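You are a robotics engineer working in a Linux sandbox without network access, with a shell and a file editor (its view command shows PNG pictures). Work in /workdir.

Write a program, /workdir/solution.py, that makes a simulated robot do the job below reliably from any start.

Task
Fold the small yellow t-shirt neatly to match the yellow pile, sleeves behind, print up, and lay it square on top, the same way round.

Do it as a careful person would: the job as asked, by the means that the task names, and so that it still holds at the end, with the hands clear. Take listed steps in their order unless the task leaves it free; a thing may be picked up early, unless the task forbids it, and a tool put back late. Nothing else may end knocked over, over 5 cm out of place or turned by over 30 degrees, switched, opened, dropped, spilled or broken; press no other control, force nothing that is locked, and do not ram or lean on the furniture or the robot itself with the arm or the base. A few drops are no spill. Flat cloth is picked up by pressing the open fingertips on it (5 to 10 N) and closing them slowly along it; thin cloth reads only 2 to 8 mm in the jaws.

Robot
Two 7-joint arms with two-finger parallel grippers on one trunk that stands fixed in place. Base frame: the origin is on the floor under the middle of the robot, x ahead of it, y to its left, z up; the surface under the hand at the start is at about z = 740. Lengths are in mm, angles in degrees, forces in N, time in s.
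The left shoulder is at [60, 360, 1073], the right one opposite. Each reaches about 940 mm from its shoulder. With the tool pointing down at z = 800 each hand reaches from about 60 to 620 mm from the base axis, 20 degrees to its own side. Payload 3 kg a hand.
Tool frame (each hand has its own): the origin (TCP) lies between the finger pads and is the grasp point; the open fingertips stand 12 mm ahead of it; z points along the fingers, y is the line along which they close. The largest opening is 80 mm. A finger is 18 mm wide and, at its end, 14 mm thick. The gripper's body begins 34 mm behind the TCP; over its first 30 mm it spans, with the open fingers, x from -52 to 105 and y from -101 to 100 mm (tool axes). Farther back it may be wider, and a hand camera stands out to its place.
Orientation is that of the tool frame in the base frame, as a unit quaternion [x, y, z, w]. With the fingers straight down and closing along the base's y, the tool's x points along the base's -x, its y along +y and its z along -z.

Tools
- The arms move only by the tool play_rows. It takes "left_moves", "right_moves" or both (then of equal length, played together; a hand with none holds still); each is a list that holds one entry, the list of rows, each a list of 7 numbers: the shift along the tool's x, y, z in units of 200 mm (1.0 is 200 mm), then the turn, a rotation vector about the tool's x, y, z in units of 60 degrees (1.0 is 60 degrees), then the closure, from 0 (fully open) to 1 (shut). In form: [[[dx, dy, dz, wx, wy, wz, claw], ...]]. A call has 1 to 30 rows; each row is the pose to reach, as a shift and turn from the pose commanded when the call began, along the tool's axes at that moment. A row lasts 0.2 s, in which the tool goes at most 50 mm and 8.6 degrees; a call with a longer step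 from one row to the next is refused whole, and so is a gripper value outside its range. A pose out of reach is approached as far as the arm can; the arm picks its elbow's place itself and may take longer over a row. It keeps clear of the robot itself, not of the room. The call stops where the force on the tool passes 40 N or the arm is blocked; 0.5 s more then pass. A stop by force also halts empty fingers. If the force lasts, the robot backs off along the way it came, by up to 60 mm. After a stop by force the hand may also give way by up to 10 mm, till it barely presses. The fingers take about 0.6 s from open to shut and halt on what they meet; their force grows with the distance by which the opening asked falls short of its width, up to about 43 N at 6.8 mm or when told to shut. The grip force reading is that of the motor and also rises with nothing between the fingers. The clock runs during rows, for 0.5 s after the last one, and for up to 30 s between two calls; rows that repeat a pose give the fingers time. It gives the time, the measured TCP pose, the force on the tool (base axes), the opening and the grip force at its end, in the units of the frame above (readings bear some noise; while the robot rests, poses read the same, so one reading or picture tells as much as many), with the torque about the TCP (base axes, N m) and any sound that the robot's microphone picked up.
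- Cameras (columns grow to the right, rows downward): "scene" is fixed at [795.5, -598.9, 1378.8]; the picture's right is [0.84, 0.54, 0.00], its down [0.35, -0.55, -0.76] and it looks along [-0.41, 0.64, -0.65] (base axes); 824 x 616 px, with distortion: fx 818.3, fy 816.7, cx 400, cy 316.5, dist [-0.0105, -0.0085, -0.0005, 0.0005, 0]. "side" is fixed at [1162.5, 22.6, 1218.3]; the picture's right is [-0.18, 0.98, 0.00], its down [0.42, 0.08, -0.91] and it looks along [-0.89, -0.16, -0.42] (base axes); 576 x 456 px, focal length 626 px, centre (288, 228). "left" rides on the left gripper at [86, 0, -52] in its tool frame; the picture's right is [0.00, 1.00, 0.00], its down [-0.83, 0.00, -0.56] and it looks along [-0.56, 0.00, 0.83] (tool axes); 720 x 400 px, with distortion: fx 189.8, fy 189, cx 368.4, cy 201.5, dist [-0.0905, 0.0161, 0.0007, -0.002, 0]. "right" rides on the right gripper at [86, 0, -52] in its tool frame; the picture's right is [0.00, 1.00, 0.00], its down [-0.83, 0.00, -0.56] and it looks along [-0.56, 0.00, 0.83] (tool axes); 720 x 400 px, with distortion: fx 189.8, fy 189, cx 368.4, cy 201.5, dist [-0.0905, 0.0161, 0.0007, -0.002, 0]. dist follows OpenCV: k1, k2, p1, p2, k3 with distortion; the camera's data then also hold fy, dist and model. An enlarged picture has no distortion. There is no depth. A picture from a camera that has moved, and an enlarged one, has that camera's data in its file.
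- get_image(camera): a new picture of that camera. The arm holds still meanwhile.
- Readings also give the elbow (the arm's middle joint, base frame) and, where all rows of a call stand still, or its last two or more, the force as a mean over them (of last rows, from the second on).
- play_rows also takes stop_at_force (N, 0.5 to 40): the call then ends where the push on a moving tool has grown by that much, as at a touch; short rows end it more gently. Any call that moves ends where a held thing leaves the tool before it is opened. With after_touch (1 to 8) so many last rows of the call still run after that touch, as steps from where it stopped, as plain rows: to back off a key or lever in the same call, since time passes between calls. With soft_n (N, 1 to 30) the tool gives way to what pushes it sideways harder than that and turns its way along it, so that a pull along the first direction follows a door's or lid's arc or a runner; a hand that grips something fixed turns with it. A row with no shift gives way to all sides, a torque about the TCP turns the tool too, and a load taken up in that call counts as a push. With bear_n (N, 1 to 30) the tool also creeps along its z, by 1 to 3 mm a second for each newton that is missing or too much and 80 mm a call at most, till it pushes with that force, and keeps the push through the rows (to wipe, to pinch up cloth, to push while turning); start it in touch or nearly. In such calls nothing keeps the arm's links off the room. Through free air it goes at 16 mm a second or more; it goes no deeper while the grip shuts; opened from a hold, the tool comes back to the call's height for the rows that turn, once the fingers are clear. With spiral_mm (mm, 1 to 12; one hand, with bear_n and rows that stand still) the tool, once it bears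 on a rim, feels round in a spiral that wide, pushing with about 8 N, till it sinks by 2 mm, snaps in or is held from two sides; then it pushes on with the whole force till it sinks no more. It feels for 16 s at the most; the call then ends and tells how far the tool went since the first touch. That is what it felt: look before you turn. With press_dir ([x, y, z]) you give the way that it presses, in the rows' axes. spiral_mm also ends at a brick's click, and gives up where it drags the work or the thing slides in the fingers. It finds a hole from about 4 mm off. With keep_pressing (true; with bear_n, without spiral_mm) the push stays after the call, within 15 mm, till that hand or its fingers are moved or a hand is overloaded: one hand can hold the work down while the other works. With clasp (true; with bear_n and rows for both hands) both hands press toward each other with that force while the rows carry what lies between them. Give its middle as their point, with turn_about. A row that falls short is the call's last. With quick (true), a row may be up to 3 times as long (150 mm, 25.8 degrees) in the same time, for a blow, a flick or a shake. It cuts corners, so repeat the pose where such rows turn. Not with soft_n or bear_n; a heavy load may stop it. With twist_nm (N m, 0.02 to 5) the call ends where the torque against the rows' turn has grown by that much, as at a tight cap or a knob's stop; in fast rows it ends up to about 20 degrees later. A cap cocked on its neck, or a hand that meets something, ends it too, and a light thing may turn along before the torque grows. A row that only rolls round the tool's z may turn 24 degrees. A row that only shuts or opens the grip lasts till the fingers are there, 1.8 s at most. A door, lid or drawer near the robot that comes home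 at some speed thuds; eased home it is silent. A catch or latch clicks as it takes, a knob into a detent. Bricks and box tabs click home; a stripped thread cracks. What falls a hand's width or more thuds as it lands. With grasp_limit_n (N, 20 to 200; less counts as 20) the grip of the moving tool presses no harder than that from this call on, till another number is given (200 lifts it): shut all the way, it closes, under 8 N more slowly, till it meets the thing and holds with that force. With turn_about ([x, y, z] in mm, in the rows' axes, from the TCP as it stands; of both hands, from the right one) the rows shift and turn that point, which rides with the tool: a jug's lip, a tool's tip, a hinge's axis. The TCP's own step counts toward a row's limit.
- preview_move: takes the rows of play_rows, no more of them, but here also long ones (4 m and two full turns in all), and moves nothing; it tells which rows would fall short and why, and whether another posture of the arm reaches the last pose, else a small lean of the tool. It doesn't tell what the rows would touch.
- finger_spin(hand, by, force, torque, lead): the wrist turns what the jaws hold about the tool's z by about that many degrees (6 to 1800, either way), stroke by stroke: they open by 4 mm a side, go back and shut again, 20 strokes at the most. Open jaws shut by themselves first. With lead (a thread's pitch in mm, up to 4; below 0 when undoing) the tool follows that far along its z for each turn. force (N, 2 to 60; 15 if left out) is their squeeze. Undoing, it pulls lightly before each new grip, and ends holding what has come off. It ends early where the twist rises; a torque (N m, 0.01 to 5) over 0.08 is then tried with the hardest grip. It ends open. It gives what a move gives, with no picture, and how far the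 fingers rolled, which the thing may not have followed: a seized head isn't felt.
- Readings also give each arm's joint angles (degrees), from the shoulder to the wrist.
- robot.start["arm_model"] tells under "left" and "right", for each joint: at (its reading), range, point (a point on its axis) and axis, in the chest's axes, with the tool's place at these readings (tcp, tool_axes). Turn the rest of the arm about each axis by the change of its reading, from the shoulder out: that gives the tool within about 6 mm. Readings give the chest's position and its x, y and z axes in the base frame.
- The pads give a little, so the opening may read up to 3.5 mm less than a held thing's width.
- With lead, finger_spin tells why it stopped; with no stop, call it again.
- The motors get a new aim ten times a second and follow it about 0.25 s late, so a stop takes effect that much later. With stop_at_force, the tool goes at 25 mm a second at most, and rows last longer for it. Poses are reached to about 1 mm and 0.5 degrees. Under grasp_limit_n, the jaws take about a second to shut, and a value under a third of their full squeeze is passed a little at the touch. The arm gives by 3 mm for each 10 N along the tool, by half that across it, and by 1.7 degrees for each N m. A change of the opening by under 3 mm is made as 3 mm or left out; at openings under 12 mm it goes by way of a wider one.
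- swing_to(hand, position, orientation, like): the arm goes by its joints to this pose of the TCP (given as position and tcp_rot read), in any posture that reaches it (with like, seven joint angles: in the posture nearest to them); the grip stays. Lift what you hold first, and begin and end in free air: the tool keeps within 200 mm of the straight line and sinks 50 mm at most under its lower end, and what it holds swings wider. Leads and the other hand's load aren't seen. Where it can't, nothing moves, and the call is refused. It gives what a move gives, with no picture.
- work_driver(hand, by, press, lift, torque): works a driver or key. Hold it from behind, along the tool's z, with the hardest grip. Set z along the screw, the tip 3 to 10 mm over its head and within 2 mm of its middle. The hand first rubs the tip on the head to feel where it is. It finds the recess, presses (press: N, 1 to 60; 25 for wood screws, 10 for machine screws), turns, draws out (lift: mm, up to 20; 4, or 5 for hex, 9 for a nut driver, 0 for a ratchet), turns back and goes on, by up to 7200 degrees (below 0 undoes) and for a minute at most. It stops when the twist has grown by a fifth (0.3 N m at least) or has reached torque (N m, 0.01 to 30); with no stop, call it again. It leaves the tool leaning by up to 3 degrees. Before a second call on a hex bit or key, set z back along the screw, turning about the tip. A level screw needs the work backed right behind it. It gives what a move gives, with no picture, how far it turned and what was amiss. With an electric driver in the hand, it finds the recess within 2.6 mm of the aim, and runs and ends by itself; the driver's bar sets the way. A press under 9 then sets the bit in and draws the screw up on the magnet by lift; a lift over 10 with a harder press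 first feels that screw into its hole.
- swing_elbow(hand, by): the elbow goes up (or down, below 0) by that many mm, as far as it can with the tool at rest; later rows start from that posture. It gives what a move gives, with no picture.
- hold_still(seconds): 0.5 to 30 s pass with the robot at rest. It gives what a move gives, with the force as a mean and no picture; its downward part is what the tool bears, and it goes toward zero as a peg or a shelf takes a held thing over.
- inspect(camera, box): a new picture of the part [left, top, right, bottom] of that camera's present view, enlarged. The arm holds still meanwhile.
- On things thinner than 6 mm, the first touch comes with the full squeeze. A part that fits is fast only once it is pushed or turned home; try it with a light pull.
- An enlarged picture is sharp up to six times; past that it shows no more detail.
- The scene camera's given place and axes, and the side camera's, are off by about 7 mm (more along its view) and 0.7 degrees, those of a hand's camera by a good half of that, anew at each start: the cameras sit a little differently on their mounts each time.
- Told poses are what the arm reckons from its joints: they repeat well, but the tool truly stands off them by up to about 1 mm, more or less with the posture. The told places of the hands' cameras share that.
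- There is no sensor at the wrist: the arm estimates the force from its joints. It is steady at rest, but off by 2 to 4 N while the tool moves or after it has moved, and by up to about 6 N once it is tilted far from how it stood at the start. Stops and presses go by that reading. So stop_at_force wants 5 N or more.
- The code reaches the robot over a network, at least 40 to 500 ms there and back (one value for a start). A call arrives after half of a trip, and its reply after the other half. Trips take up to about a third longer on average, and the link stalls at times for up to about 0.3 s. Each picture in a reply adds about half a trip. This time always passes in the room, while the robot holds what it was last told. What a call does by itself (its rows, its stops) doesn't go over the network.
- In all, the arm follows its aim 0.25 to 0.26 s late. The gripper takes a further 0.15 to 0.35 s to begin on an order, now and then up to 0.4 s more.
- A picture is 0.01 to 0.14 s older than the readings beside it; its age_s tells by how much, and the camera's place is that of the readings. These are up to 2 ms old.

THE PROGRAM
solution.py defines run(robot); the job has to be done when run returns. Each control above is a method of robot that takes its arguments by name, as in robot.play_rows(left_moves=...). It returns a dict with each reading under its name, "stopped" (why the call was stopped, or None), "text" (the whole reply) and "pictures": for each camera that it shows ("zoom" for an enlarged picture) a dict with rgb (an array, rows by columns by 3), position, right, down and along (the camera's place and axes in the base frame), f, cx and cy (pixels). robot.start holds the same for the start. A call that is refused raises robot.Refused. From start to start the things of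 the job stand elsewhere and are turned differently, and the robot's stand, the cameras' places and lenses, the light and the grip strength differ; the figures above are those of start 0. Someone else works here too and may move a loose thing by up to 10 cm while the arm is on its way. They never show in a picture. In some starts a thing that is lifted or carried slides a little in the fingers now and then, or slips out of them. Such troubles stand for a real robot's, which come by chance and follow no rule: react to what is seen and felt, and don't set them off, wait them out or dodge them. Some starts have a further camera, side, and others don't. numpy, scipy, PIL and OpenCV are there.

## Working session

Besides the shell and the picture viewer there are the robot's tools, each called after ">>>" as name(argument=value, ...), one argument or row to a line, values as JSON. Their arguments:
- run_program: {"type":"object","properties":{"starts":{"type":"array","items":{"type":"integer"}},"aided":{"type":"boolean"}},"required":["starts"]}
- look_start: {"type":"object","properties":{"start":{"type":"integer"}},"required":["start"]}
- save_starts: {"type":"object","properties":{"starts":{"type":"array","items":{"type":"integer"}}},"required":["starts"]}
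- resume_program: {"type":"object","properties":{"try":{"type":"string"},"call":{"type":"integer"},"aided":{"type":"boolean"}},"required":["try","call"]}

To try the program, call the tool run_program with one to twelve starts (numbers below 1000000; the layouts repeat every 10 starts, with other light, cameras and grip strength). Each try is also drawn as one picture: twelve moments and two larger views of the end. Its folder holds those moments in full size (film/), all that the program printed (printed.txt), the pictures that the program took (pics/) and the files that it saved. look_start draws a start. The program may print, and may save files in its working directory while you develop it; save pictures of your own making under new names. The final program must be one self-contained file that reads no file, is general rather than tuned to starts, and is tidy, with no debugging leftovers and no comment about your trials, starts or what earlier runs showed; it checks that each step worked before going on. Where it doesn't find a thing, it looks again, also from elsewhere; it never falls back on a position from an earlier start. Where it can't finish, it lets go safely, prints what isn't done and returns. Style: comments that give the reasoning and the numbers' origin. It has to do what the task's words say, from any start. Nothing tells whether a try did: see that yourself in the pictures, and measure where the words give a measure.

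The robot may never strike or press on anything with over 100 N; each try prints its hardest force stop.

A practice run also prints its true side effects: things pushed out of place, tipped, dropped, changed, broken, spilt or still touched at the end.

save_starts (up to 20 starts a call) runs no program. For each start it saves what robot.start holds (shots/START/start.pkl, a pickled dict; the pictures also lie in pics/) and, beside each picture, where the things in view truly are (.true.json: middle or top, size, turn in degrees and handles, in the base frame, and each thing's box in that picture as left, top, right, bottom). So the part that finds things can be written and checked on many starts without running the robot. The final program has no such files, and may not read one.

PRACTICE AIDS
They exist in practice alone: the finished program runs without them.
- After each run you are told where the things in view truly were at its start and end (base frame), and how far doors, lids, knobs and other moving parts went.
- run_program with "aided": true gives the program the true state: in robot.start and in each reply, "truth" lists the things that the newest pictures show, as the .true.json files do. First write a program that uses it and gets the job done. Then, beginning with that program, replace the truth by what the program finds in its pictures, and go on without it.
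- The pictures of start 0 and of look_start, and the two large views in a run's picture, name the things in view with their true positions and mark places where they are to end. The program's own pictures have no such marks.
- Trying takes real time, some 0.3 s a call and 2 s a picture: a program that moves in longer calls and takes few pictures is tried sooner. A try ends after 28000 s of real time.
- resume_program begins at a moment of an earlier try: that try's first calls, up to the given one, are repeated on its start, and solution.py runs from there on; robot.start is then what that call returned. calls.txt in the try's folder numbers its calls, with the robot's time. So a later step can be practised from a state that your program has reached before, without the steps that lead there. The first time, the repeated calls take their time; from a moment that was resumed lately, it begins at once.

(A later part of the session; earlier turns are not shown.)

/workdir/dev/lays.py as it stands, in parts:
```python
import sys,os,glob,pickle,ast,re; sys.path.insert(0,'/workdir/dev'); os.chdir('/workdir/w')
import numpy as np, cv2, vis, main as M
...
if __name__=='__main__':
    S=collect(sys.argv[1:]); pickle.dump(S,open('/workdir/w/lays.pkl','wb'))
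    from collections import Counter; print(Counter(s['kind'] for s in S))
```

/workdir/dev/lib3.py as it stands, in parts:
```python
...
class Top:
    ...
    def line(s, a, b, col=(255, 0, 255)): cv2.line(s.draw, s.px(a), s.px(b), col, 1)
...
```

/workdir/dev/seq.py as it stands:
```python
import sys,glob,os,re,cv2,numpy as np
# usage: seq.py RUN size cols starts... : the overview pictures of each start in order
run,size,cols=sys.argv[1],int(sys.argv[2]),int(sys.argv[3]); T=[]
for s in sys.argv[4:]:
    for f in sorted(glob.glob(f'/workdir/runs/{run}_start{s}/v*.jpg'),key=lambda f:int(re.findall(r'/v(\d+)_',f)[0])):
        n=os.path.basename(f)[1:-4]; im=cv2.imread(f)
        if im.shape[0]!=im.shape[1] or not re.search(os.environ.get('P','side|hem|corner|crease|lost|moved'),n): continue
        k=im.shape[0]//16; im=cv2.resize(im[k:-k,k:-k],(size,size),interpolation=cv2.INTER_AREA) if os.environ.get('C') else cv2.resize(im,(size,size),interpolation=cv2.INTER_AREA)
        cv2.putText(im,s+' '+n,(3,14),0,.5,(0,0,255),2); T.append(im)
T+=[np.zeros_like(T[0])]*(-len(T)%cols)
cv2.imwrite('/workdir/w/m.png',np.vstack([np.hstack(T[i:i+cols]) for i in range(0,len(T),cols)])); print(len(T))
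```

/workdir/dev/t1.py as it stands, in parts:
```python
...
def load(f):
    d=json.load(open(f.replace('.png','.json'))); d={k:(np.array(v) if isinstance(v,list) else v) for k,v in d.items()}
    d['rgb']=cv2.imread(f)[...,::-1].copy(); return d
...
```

View /workdir/w/m.png

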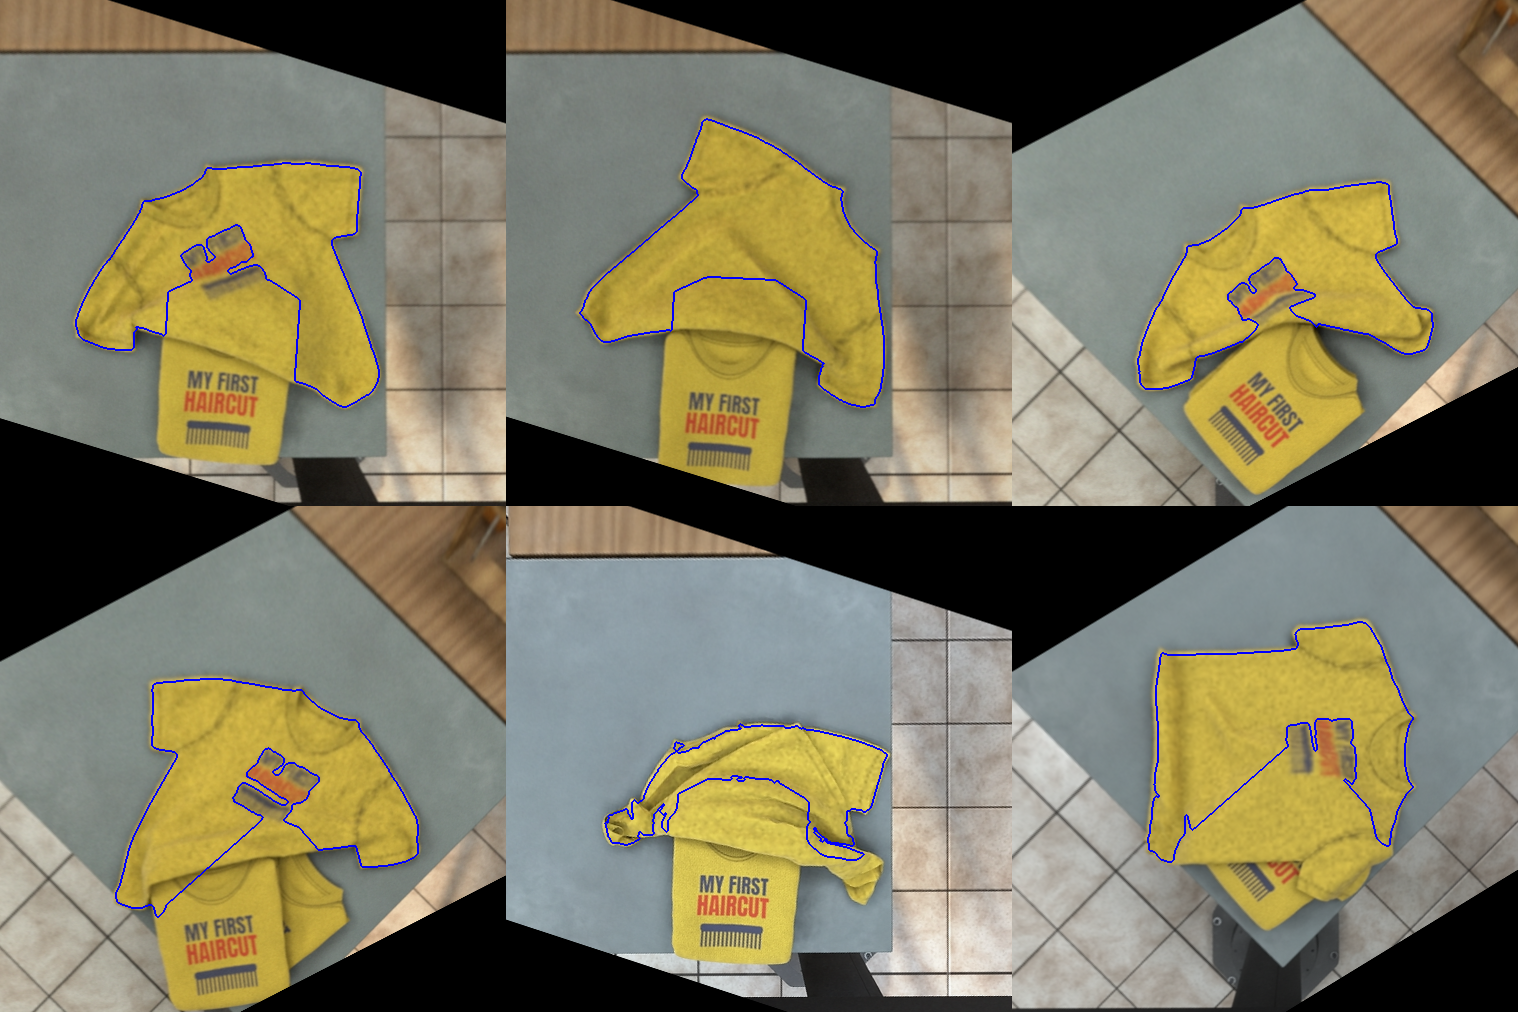

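```bash
cd /workdir; cat > /tmp/a.py <<'EOF'
import sys; sys.path.insert(0,'/workdir/dev')
from lays import *
S=[s for s in pickle.load(open('lays.pkl','rb')) if s['kind']=='ends']; H=np.zeros((200,200)); seen=set(); rows=[]
for s in S:
    p=vis.load(s['f']); rgb=cv2.GaussianBlur(p['rgb'].astype(np.float32),(0,0),.8)
    r,g,b=np.moveaxis(rgb/(rgb.sum(2,keepdims=True)+20),2,0); y=np.minimum(r,g)-b; red=r-g
    H+=np.histogram2d(y.ravel(),red.ravel(),bins=200,range=[[-.05,.35],[-.1,.3]])[0]
    k=s['name'][:3]
    if k in seen: continue
    seen.add(k); c=ndimage.binary_erosion(ndimage.binary_fill_holes(y>.19),iterations=6)&(y>.15)&(red<.1)
    w=(y>.05)&(y<.19)&(red>.06)&~ndimage.binary_dilation(y>.19,iterations=12)
    print(k,'cloth y',np.percentile(y[c],[2,50]).round(3).tolist(),'red',np.percentile(red[c],[1,50,97]).round(3).tolist(),'wood y',np.percentile(y[w],[50,99.5]).round(3).tolist() if w.any() else '', 'red',np.percentile(red[w],[2,50]).round(3).tolist() if w.any() else '')
im=cv2.applyColorMap((np.log1p(H)/np.log1p(H.max())*255).astype(np.uint8)[::-1],cv2.COLORMAP_JET); im=cv2.resize(im,None,fx=4,fy=4,interpolation=cv2.INTER_NEAREST)
for v in np.arange(0,.31,.05):
    cv2.line(im,(0,int((.35-v)*2000)),(800,int((.35-v)*2000)),(255,255,255)); cv2.putText(im,'y%.2f'%v,(0,int((.35-v)*2000)),0,.5,(255,255,255))
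    cv2.line(im,(int((v+.1)*2000),0),(int((v+.1)*2000),800),(255,255,255)); cv2.putText(im,'r%.2f'%v,(int((v+.1)*2000),790),0,.5,(255,255,255))
cv2.imwrite('m.png',im)
EOF
python3 /tmp/a.py
```

```text
150 cloth y [0.197, 0.224] red [0.069, 0.077, 0.085] wood y [0.11, 0.15] red [0.072, 0.093]
151 cloth y [0.189, 0.218] red [0.052, 0.057, 0.067] wood y [0.073, 0.147] red [0.069, 0.081]
152 cloth y [0.176, 0.222] red [0.048, 0.056, 0.068] wood y [0.076, 0.145] red [0.067, 0.079]
153 cloth y [0.184, 0.223] red [0.062, 0.072, 0.084] wood y [0.101, 0.142] red [0.076, 0.089]
154 cloth y [0.195, 0.217] red [0.052, 0.058, 0.068] wood y [0.07, 0.138] red [0.07, 0.083]
155 cloth y [0.198, 0.219] red [0.057, 0.064, 0.069] wood y [0.096, 0.135] red [0.069, 0.08]
156 cloth y [0.183, 0.219] red [0.059, 0.068, 0.075] wood y [0.074, 0.134] red [0.071, 0.088]
157 cloth y [0.199, 0.227] red [0.047, 0.053, 0.059] wood y [0.095, 0.153] red [0.061, 0.072]
158 cloth y [0.184, 0.219] red [0.048, 0.055, 0.069] wood y [0.07, 0.127] red [0.065, 0.083]
159 cloth y [0.19, 0.216] red [0.052, 0.059, 0.066] wood y [0.075, 0.151] red [0.065, 0.077]
160 cloth y [0.199, 0.225] red [0.051, 0.056, 0.065] wood y [0.108, 0.141] red [0.065, 0.075]
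167 cloth y [0.215, 0.227] red [0.065, 0.07, 0.075] wood y [0.093, 0.152] red [0.07, 0.09]
170 cloth y [0.176, 0.226] red [0.058, 0.068, 0.075] wood y [0.089, 0.157] red [0.063, 0.084]
171 cloth y [0.191, 0.234] red [0.051, 0.06, 0.068] wood y [0.094, 0.131] red [0.07, 0.083]
172 cloth y [0.192, 0.226] red [0.057, 0.078, 0.085] wood y [0.091, 0.142] red [0.069, 0.097]
173 cloth y [0.196, 0.218] red [0.054, 0.061, 0.07] wood y [0.071, 0.136] red [0.065, 0.082]
174 cloth y [0.194, 0.221] red [0.065, 0.072, 0.08] wood y [0.078, 0.135] red [0.076, 0.097]
175 cloth y [0.195, 0.226] red [0.052, 0.06, 0.069] wood y [0.101, 0.142] red [0.064, 0.077]
176 cloth y [0.179, 0.225] red [0.029, 0.036, 0.05] wood y [0.084, 0.145] red [0.06, 0.066]
177 cloth y [0.177, 0.218] red [0.038, 0.065, 0.074] wood y [0.083, 0.162] red [0.07, 0.082]
178 cloth y [0.197, 0.22] red [0.075, 0.084, 0.091] wood y [0.091, 0.141] red [0.078, 0.097]
179 cloth y [0.173, 0.221] red [0.047, 0.056, 0.066] wood y [0.084, 0.153] red [0.062, 0.073]
181 cloth y [0.173, 0.224] red [0.053, 0.064, 0.081] wood y [0.085, 0.154] red [0.07, 0.082]
187 cloth y [0.173, 0.22] red [0.06, 0.07, 0.078] wood y [0.099, 0.166] red [0.071, 0.086]
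183 cloth y [0.171, 0.235] red [0.046, 0.057, 0.067] wood y [0.089, 0.169] red [0.061, 0.076]
186 cloth y [0.172, 0.232] red [0.048, 0.058, 0.067] wood y [0.09, 0.148] red [0.064, 0.08]
190 cloth y [0.174, 0.227] red [0.05, 0.059, 0.07] wood y [0.092, 0.147] red [0.063, 0.078]
191 cloth y [0.191, 0.229] red [0.057, 0.066, 0.074] wood y [0.103, 0.145] red [0.066, 0.08]
192 cloth y [0.182, 0.225] red [0.019, 0.026, 0.036] wood y [0.12, 0.172] red [0.06, 0.064]
193 cloth y [0.177, 0.217] red [0.03, 0.039, 0.052] wood y [0.07, 0.132] red [0.06, 0.063]
194 cloth y [0.182, 0.218] red [0.048, 0.056, 0.068] wood y [0.087, 0.132] red [0.061, 0.071]
195 cloth y [0.178, 0.228] red [0.06, 0.068, 0.075] wood y [0.108, 0.144] red [0.072, 0.084]
196 cloth y [0.187, 0.222] red [0.042, 0.049, 0.055] wood y [0.076, 0.136] red [0.061, 0.071]
197 cloth y [0.196, 0.221] red [0.035, 0.041, 0.047] wood y [0.081, 0.15] red [0.06, 0.067]
198 cloth y [0.192, 0.22] red [0.035, 0.04, 0.044] wood y [0.078, 0.145] red [0.06, 0.065]
199 cloth y [0.188, 0.221] red [0.067, 0.074, 0.08] wood y [0.079, 0.155] red [0.067, 0.094]
```

View /workdir/w/m.png

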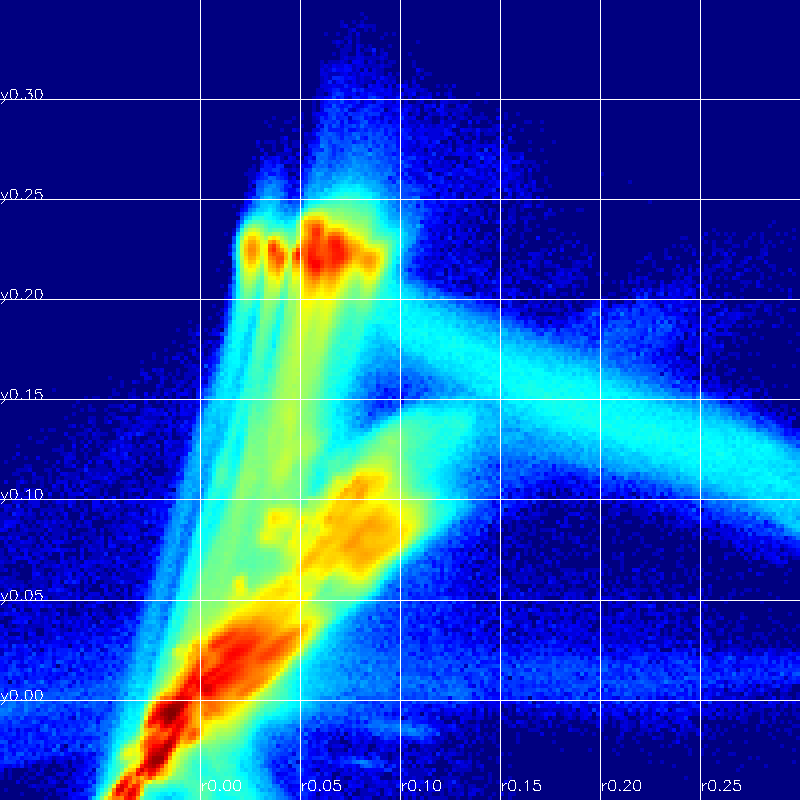

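```bash
cd /workdir; for d in runs/01[678]_*; do grep -hE '^(STRIP|END|REDO)' $d/log.txt | sed -E "s/^/${d: -3} /; s/sides.*excess/excess/" | cut -c1-210; done
```

```text
150 STRIP (-3.05+8.1j) 5.52 slant -2.16 ends [ -2.3 408.2] excess [ -2.   3.   2.   4.   5. -12.] flaws [0.3 0.1 0.1 0.2 0.2]
150 END [-118.3  111.8] [-82.3 104.4] size 230.0 187.0 band (21+12j) flaws [0.4 0.6 0.5 0.2 0.4 0.  0.6] top 823.0
154 STRIP (-30.39-10.6j) 3.03 slant 3.63 ends [  7.1 417.7] excess [ 3.  5. 11.  8. 11. 12.] flaws [ 0.7 -0.2  1.1  0.4  0.5]
154 REDO 0 [ 50.+70.4j 382.+68.9j]
154 STRIP (1.16+9.23j) -3.17 slant 2.27 ends [  2.5 418.1] excess [-0.  5.  7.  9. 11. 17.] flaws [1.  0.  0.9 0.3 0.5]
155 STRIP (-11.06-4.5j) 2.28 slant 1.82 ends [ -2.7 422.6] excess [ 3. 12. 13. 17. 19. 16.] flaws [ 1.1 -0.2  0.7  0.2  0.7]
155 REDO 0 [ 50.+76.6j 382.+74.8j]
155 STRIP (3.35+2.54j) -2.12 slant 0.47 ends [ -4.  420.3] excess [ 1.  2. 10. 13.  9.  9.] flaws [ 0.7 -0.   0.6  0.1  0.6]
155 END [-105.5  105.2] [-104.8   96.9] size 211.0 202.0 band (21+11j) flaws [0.3 0.7 0.6 0.9 0.3 0.8 0.2] top 820.0
157 STRIP (-8.16+2.64j) -3.17 slant 3.52 ends [ -6.5 409.7] excess [-10.  -4.  -3.   7.  12.   3.] flaws [0.7 0.6 0.1 0.4 0.3]
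157 END [-107.6  115.8] [-108.4  106.9] size 223.0 215.0 band (19-5j) flaws [0.2 0.8 0.1 1.6 0.6 0.2 0.2] top 827.0
158 STRIP (-15.14-4.86j) -1.87 slant 7.91 ends [  3.2 423.2] excess [-1. 15. 19. 24. 24. 28.] flaws [1.6 0.1 0.6 0.9 0.7]
158 REDO 0 [ 50.+78.5j 382.+82.9j]
158 STRIP (-3.66+1.18j) 2.4 slant -10.69 ends [ -5.6 409.6] excess [ 6. 15. 17. 16. 11.  0.] flaws [ 1.  -0.3  0.4  1.2  0.3]
158 END [-113.3  107. ] [-107.4  117.2] size 220.0 225.0 band (23+8j) flaws [0.2 1.3 0.1 2.1 0.3 0.2 0.8] top 827.0
171 STRIP (11.33+21.1j) -4.26 slant 3.04 ends [-11.  405.7] excess [-11.  -8.  -8.  -7. -13.  -9.] flaws [-0.4  0.6  0.6  0.3  0.1]
171 END [-116.   110.8] [-83.  100.4] size 227.0 183.0 band (20+20j) flaws [0.3 0.4 0.3 0.  0.5 0.6 0.4] top 821.0
172 STRIP (-2.08+11.12j) -7.32 slant 2.0 ends [  3.7 415. ] excess [-22. -18. -10.  -3.   1.   7.] flaws [0.4 1.2 0.8 0.2 0.4]
172 REDO 1 [ 1.2 30.2]
172 STRIP (-2.58+6.73j) -3.08 slant 2.32 ends [  4.5 402.9] excess [-12. -10.  -6.  -0.   4.  31.] flaws [1.7 0.7 0.5 0.3 0. ]
172 REDO 0 [-13.7 -13. ]
172 STRIP (-1.24+20.17j) 4.67 slant -2.05 ends [  3.3 412.7] excess [-0.  2.  7. 15. 17. 24.] flaws [1.3 0.  1.3 0.2 0.4]
172 END [-98.8 111.5] [-105.6   90.6] size 210.0 196.0 band (23-22j) flaws [0.6 0.7 0.6 0.7 0.4 0.8 0. ] top 818.0
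174 STRIP (-17.97+5.67j) 4.99 slant 0.06 ends [ -6.  420.9] excess [-11.  -6.  -4.   1.   4.   5.] flaws [0.3 0.6 0.7 0.  0.6]
174 END [-116.5  108.2] [-95.8  94.5] size 225.0 190.0 band (18+9j) flaws [0.3 0.2 0.2 0.4 0.4 0.5 0.4] top 820.0
177 STRIP (-14.04+0.69j) 4.53 slant 2.13 ends [  6.1 425.9] excess [-0. -3. -5. -1.  2.  8.] flaws [0.4 0.3 0.5 0.2 0.8]
177 END [-97.3 115.6] [-90.5  95.7] size 213.0 186.0 band (28+8j) flaws [0.7 0.2 0.5 0.2 0.4 0.3 0.7] top 821.0
181 STRIP (-11.95-4.96j) -3.29 slant 0.55 ends [  2.  407.2] excess [  3.  -9. -16. -15.  -7.  -3.] flaws [0.2 0.9 0.4 0.1 0.2]
181 END [-111.7  104.2] [-99.7  84.4] size 216.0 184.0 band (14-9j) flaws [0.3 0.4 0.3 0.1 0.8 0.1 0.6] top 824.0
190 STRIP (-13.05+18.2j) -3.99 slant 7.24 ends [  0.6 435.6] excess [-14.  -9.  -4.   4.   5.  -7.] flaws [0.3 0.8 0.3 0.8 1.1]
190 REDO 0 [-1.7  2.8]
190 STRIP (2.92+5j) 3.93 slant -4.07 ends [  1.3 431.2] excess [-2. -4. -7.  2. 14. 20.] flaws [1.1 0.4 0.6 0.5 1. ]
194 STRIP (-14.89-2.43j) -3.94 slant 3.67 ends [ -3.2 419.8] excess [-3. -2. -6. -1.  5.  5.] flaws [0.3 0.3 1.  0.4 0.6]
194 REDO 1 [14.4 17.9]
194 STRIP (-5.34+8.3j) -4.82 slant 2.46 ends [ -5.5 423.7] excess [-5. -7. -9. -3.  4. 10.] flaws [0.6 0.5 0.8 0.3 0.7]
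195 STRIP (-17.2+6.96j) 0.72 slant -0.46 ends [ -3.2 420.8] excess [ 1.  4.  5.  9. 15. 19.] flaws [ 1.  -0.1  0.2  0.1  0.6]
195 REDO 0 [-2.8  8.6]
195 STRIP (-2.45+2.24j) -2.06 slant -0.43 ends [ -8.2 420.4] excess [11. 11. 13. 15. 17. 21.] flaws [ 1.2 -0.6  0.7  0.   0.6]
195 END [-100.4  113.4] [-92.8 112. ] size 214.0 205.0 band (24+19j) flaws [0.5 1.  0.5 1.1 0.6 0.5 0.4] top 821.0
197 STRIP (-20.67+4.03j) 3.62 slant 1.21 ends [ -1.3 420. ] excess [3. 8. 2. 4. 7. 9.] flaws [ 0.5 -0.1  0.1  0.1  0.6]
197 END [-97.8 121. ] [-103.1   98.8] size 219.0 202.0 band (36-3j) flaws [0.7 0.6 0.2 0.9 0.4 0.  0.5] top 817.0
198 STRIP (-13.93+4.25j) 0.79 slant -2.72 ends [ -4.2 416.6] excess [-3. -1.  1.  5. -1.  3.] flaws [0.3 0.2 0.  0.3 0.5]
198 END [-115.   101.7] [-99. 119.] size 217.0 218.0 band (17+6j) flaws [0.5 1.4 0.3 1.7 0.8 0.3 0.1] top 815.0
199 STRIP (-7.32-9.1j) -4.16 slant 3.53 ends [ -7.8 418.5] excess [-17. -14. -12.  -8.  -3.  -1.] flaws [-0.1  1.   0.5  0.4  0.5]
199 END [-104.2  112.8] [-83.2 103.2] size 217.0 186.0 band (30+7j) flaws [0.3 0.6 0.3 0.2 0.6 0.1 0.3] top 821.0
```

```bash
cd /workdir; P='strip|end' python3 dev/seq.py 018 400 4 195 197 198 199 190 194
```

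```text
16
```

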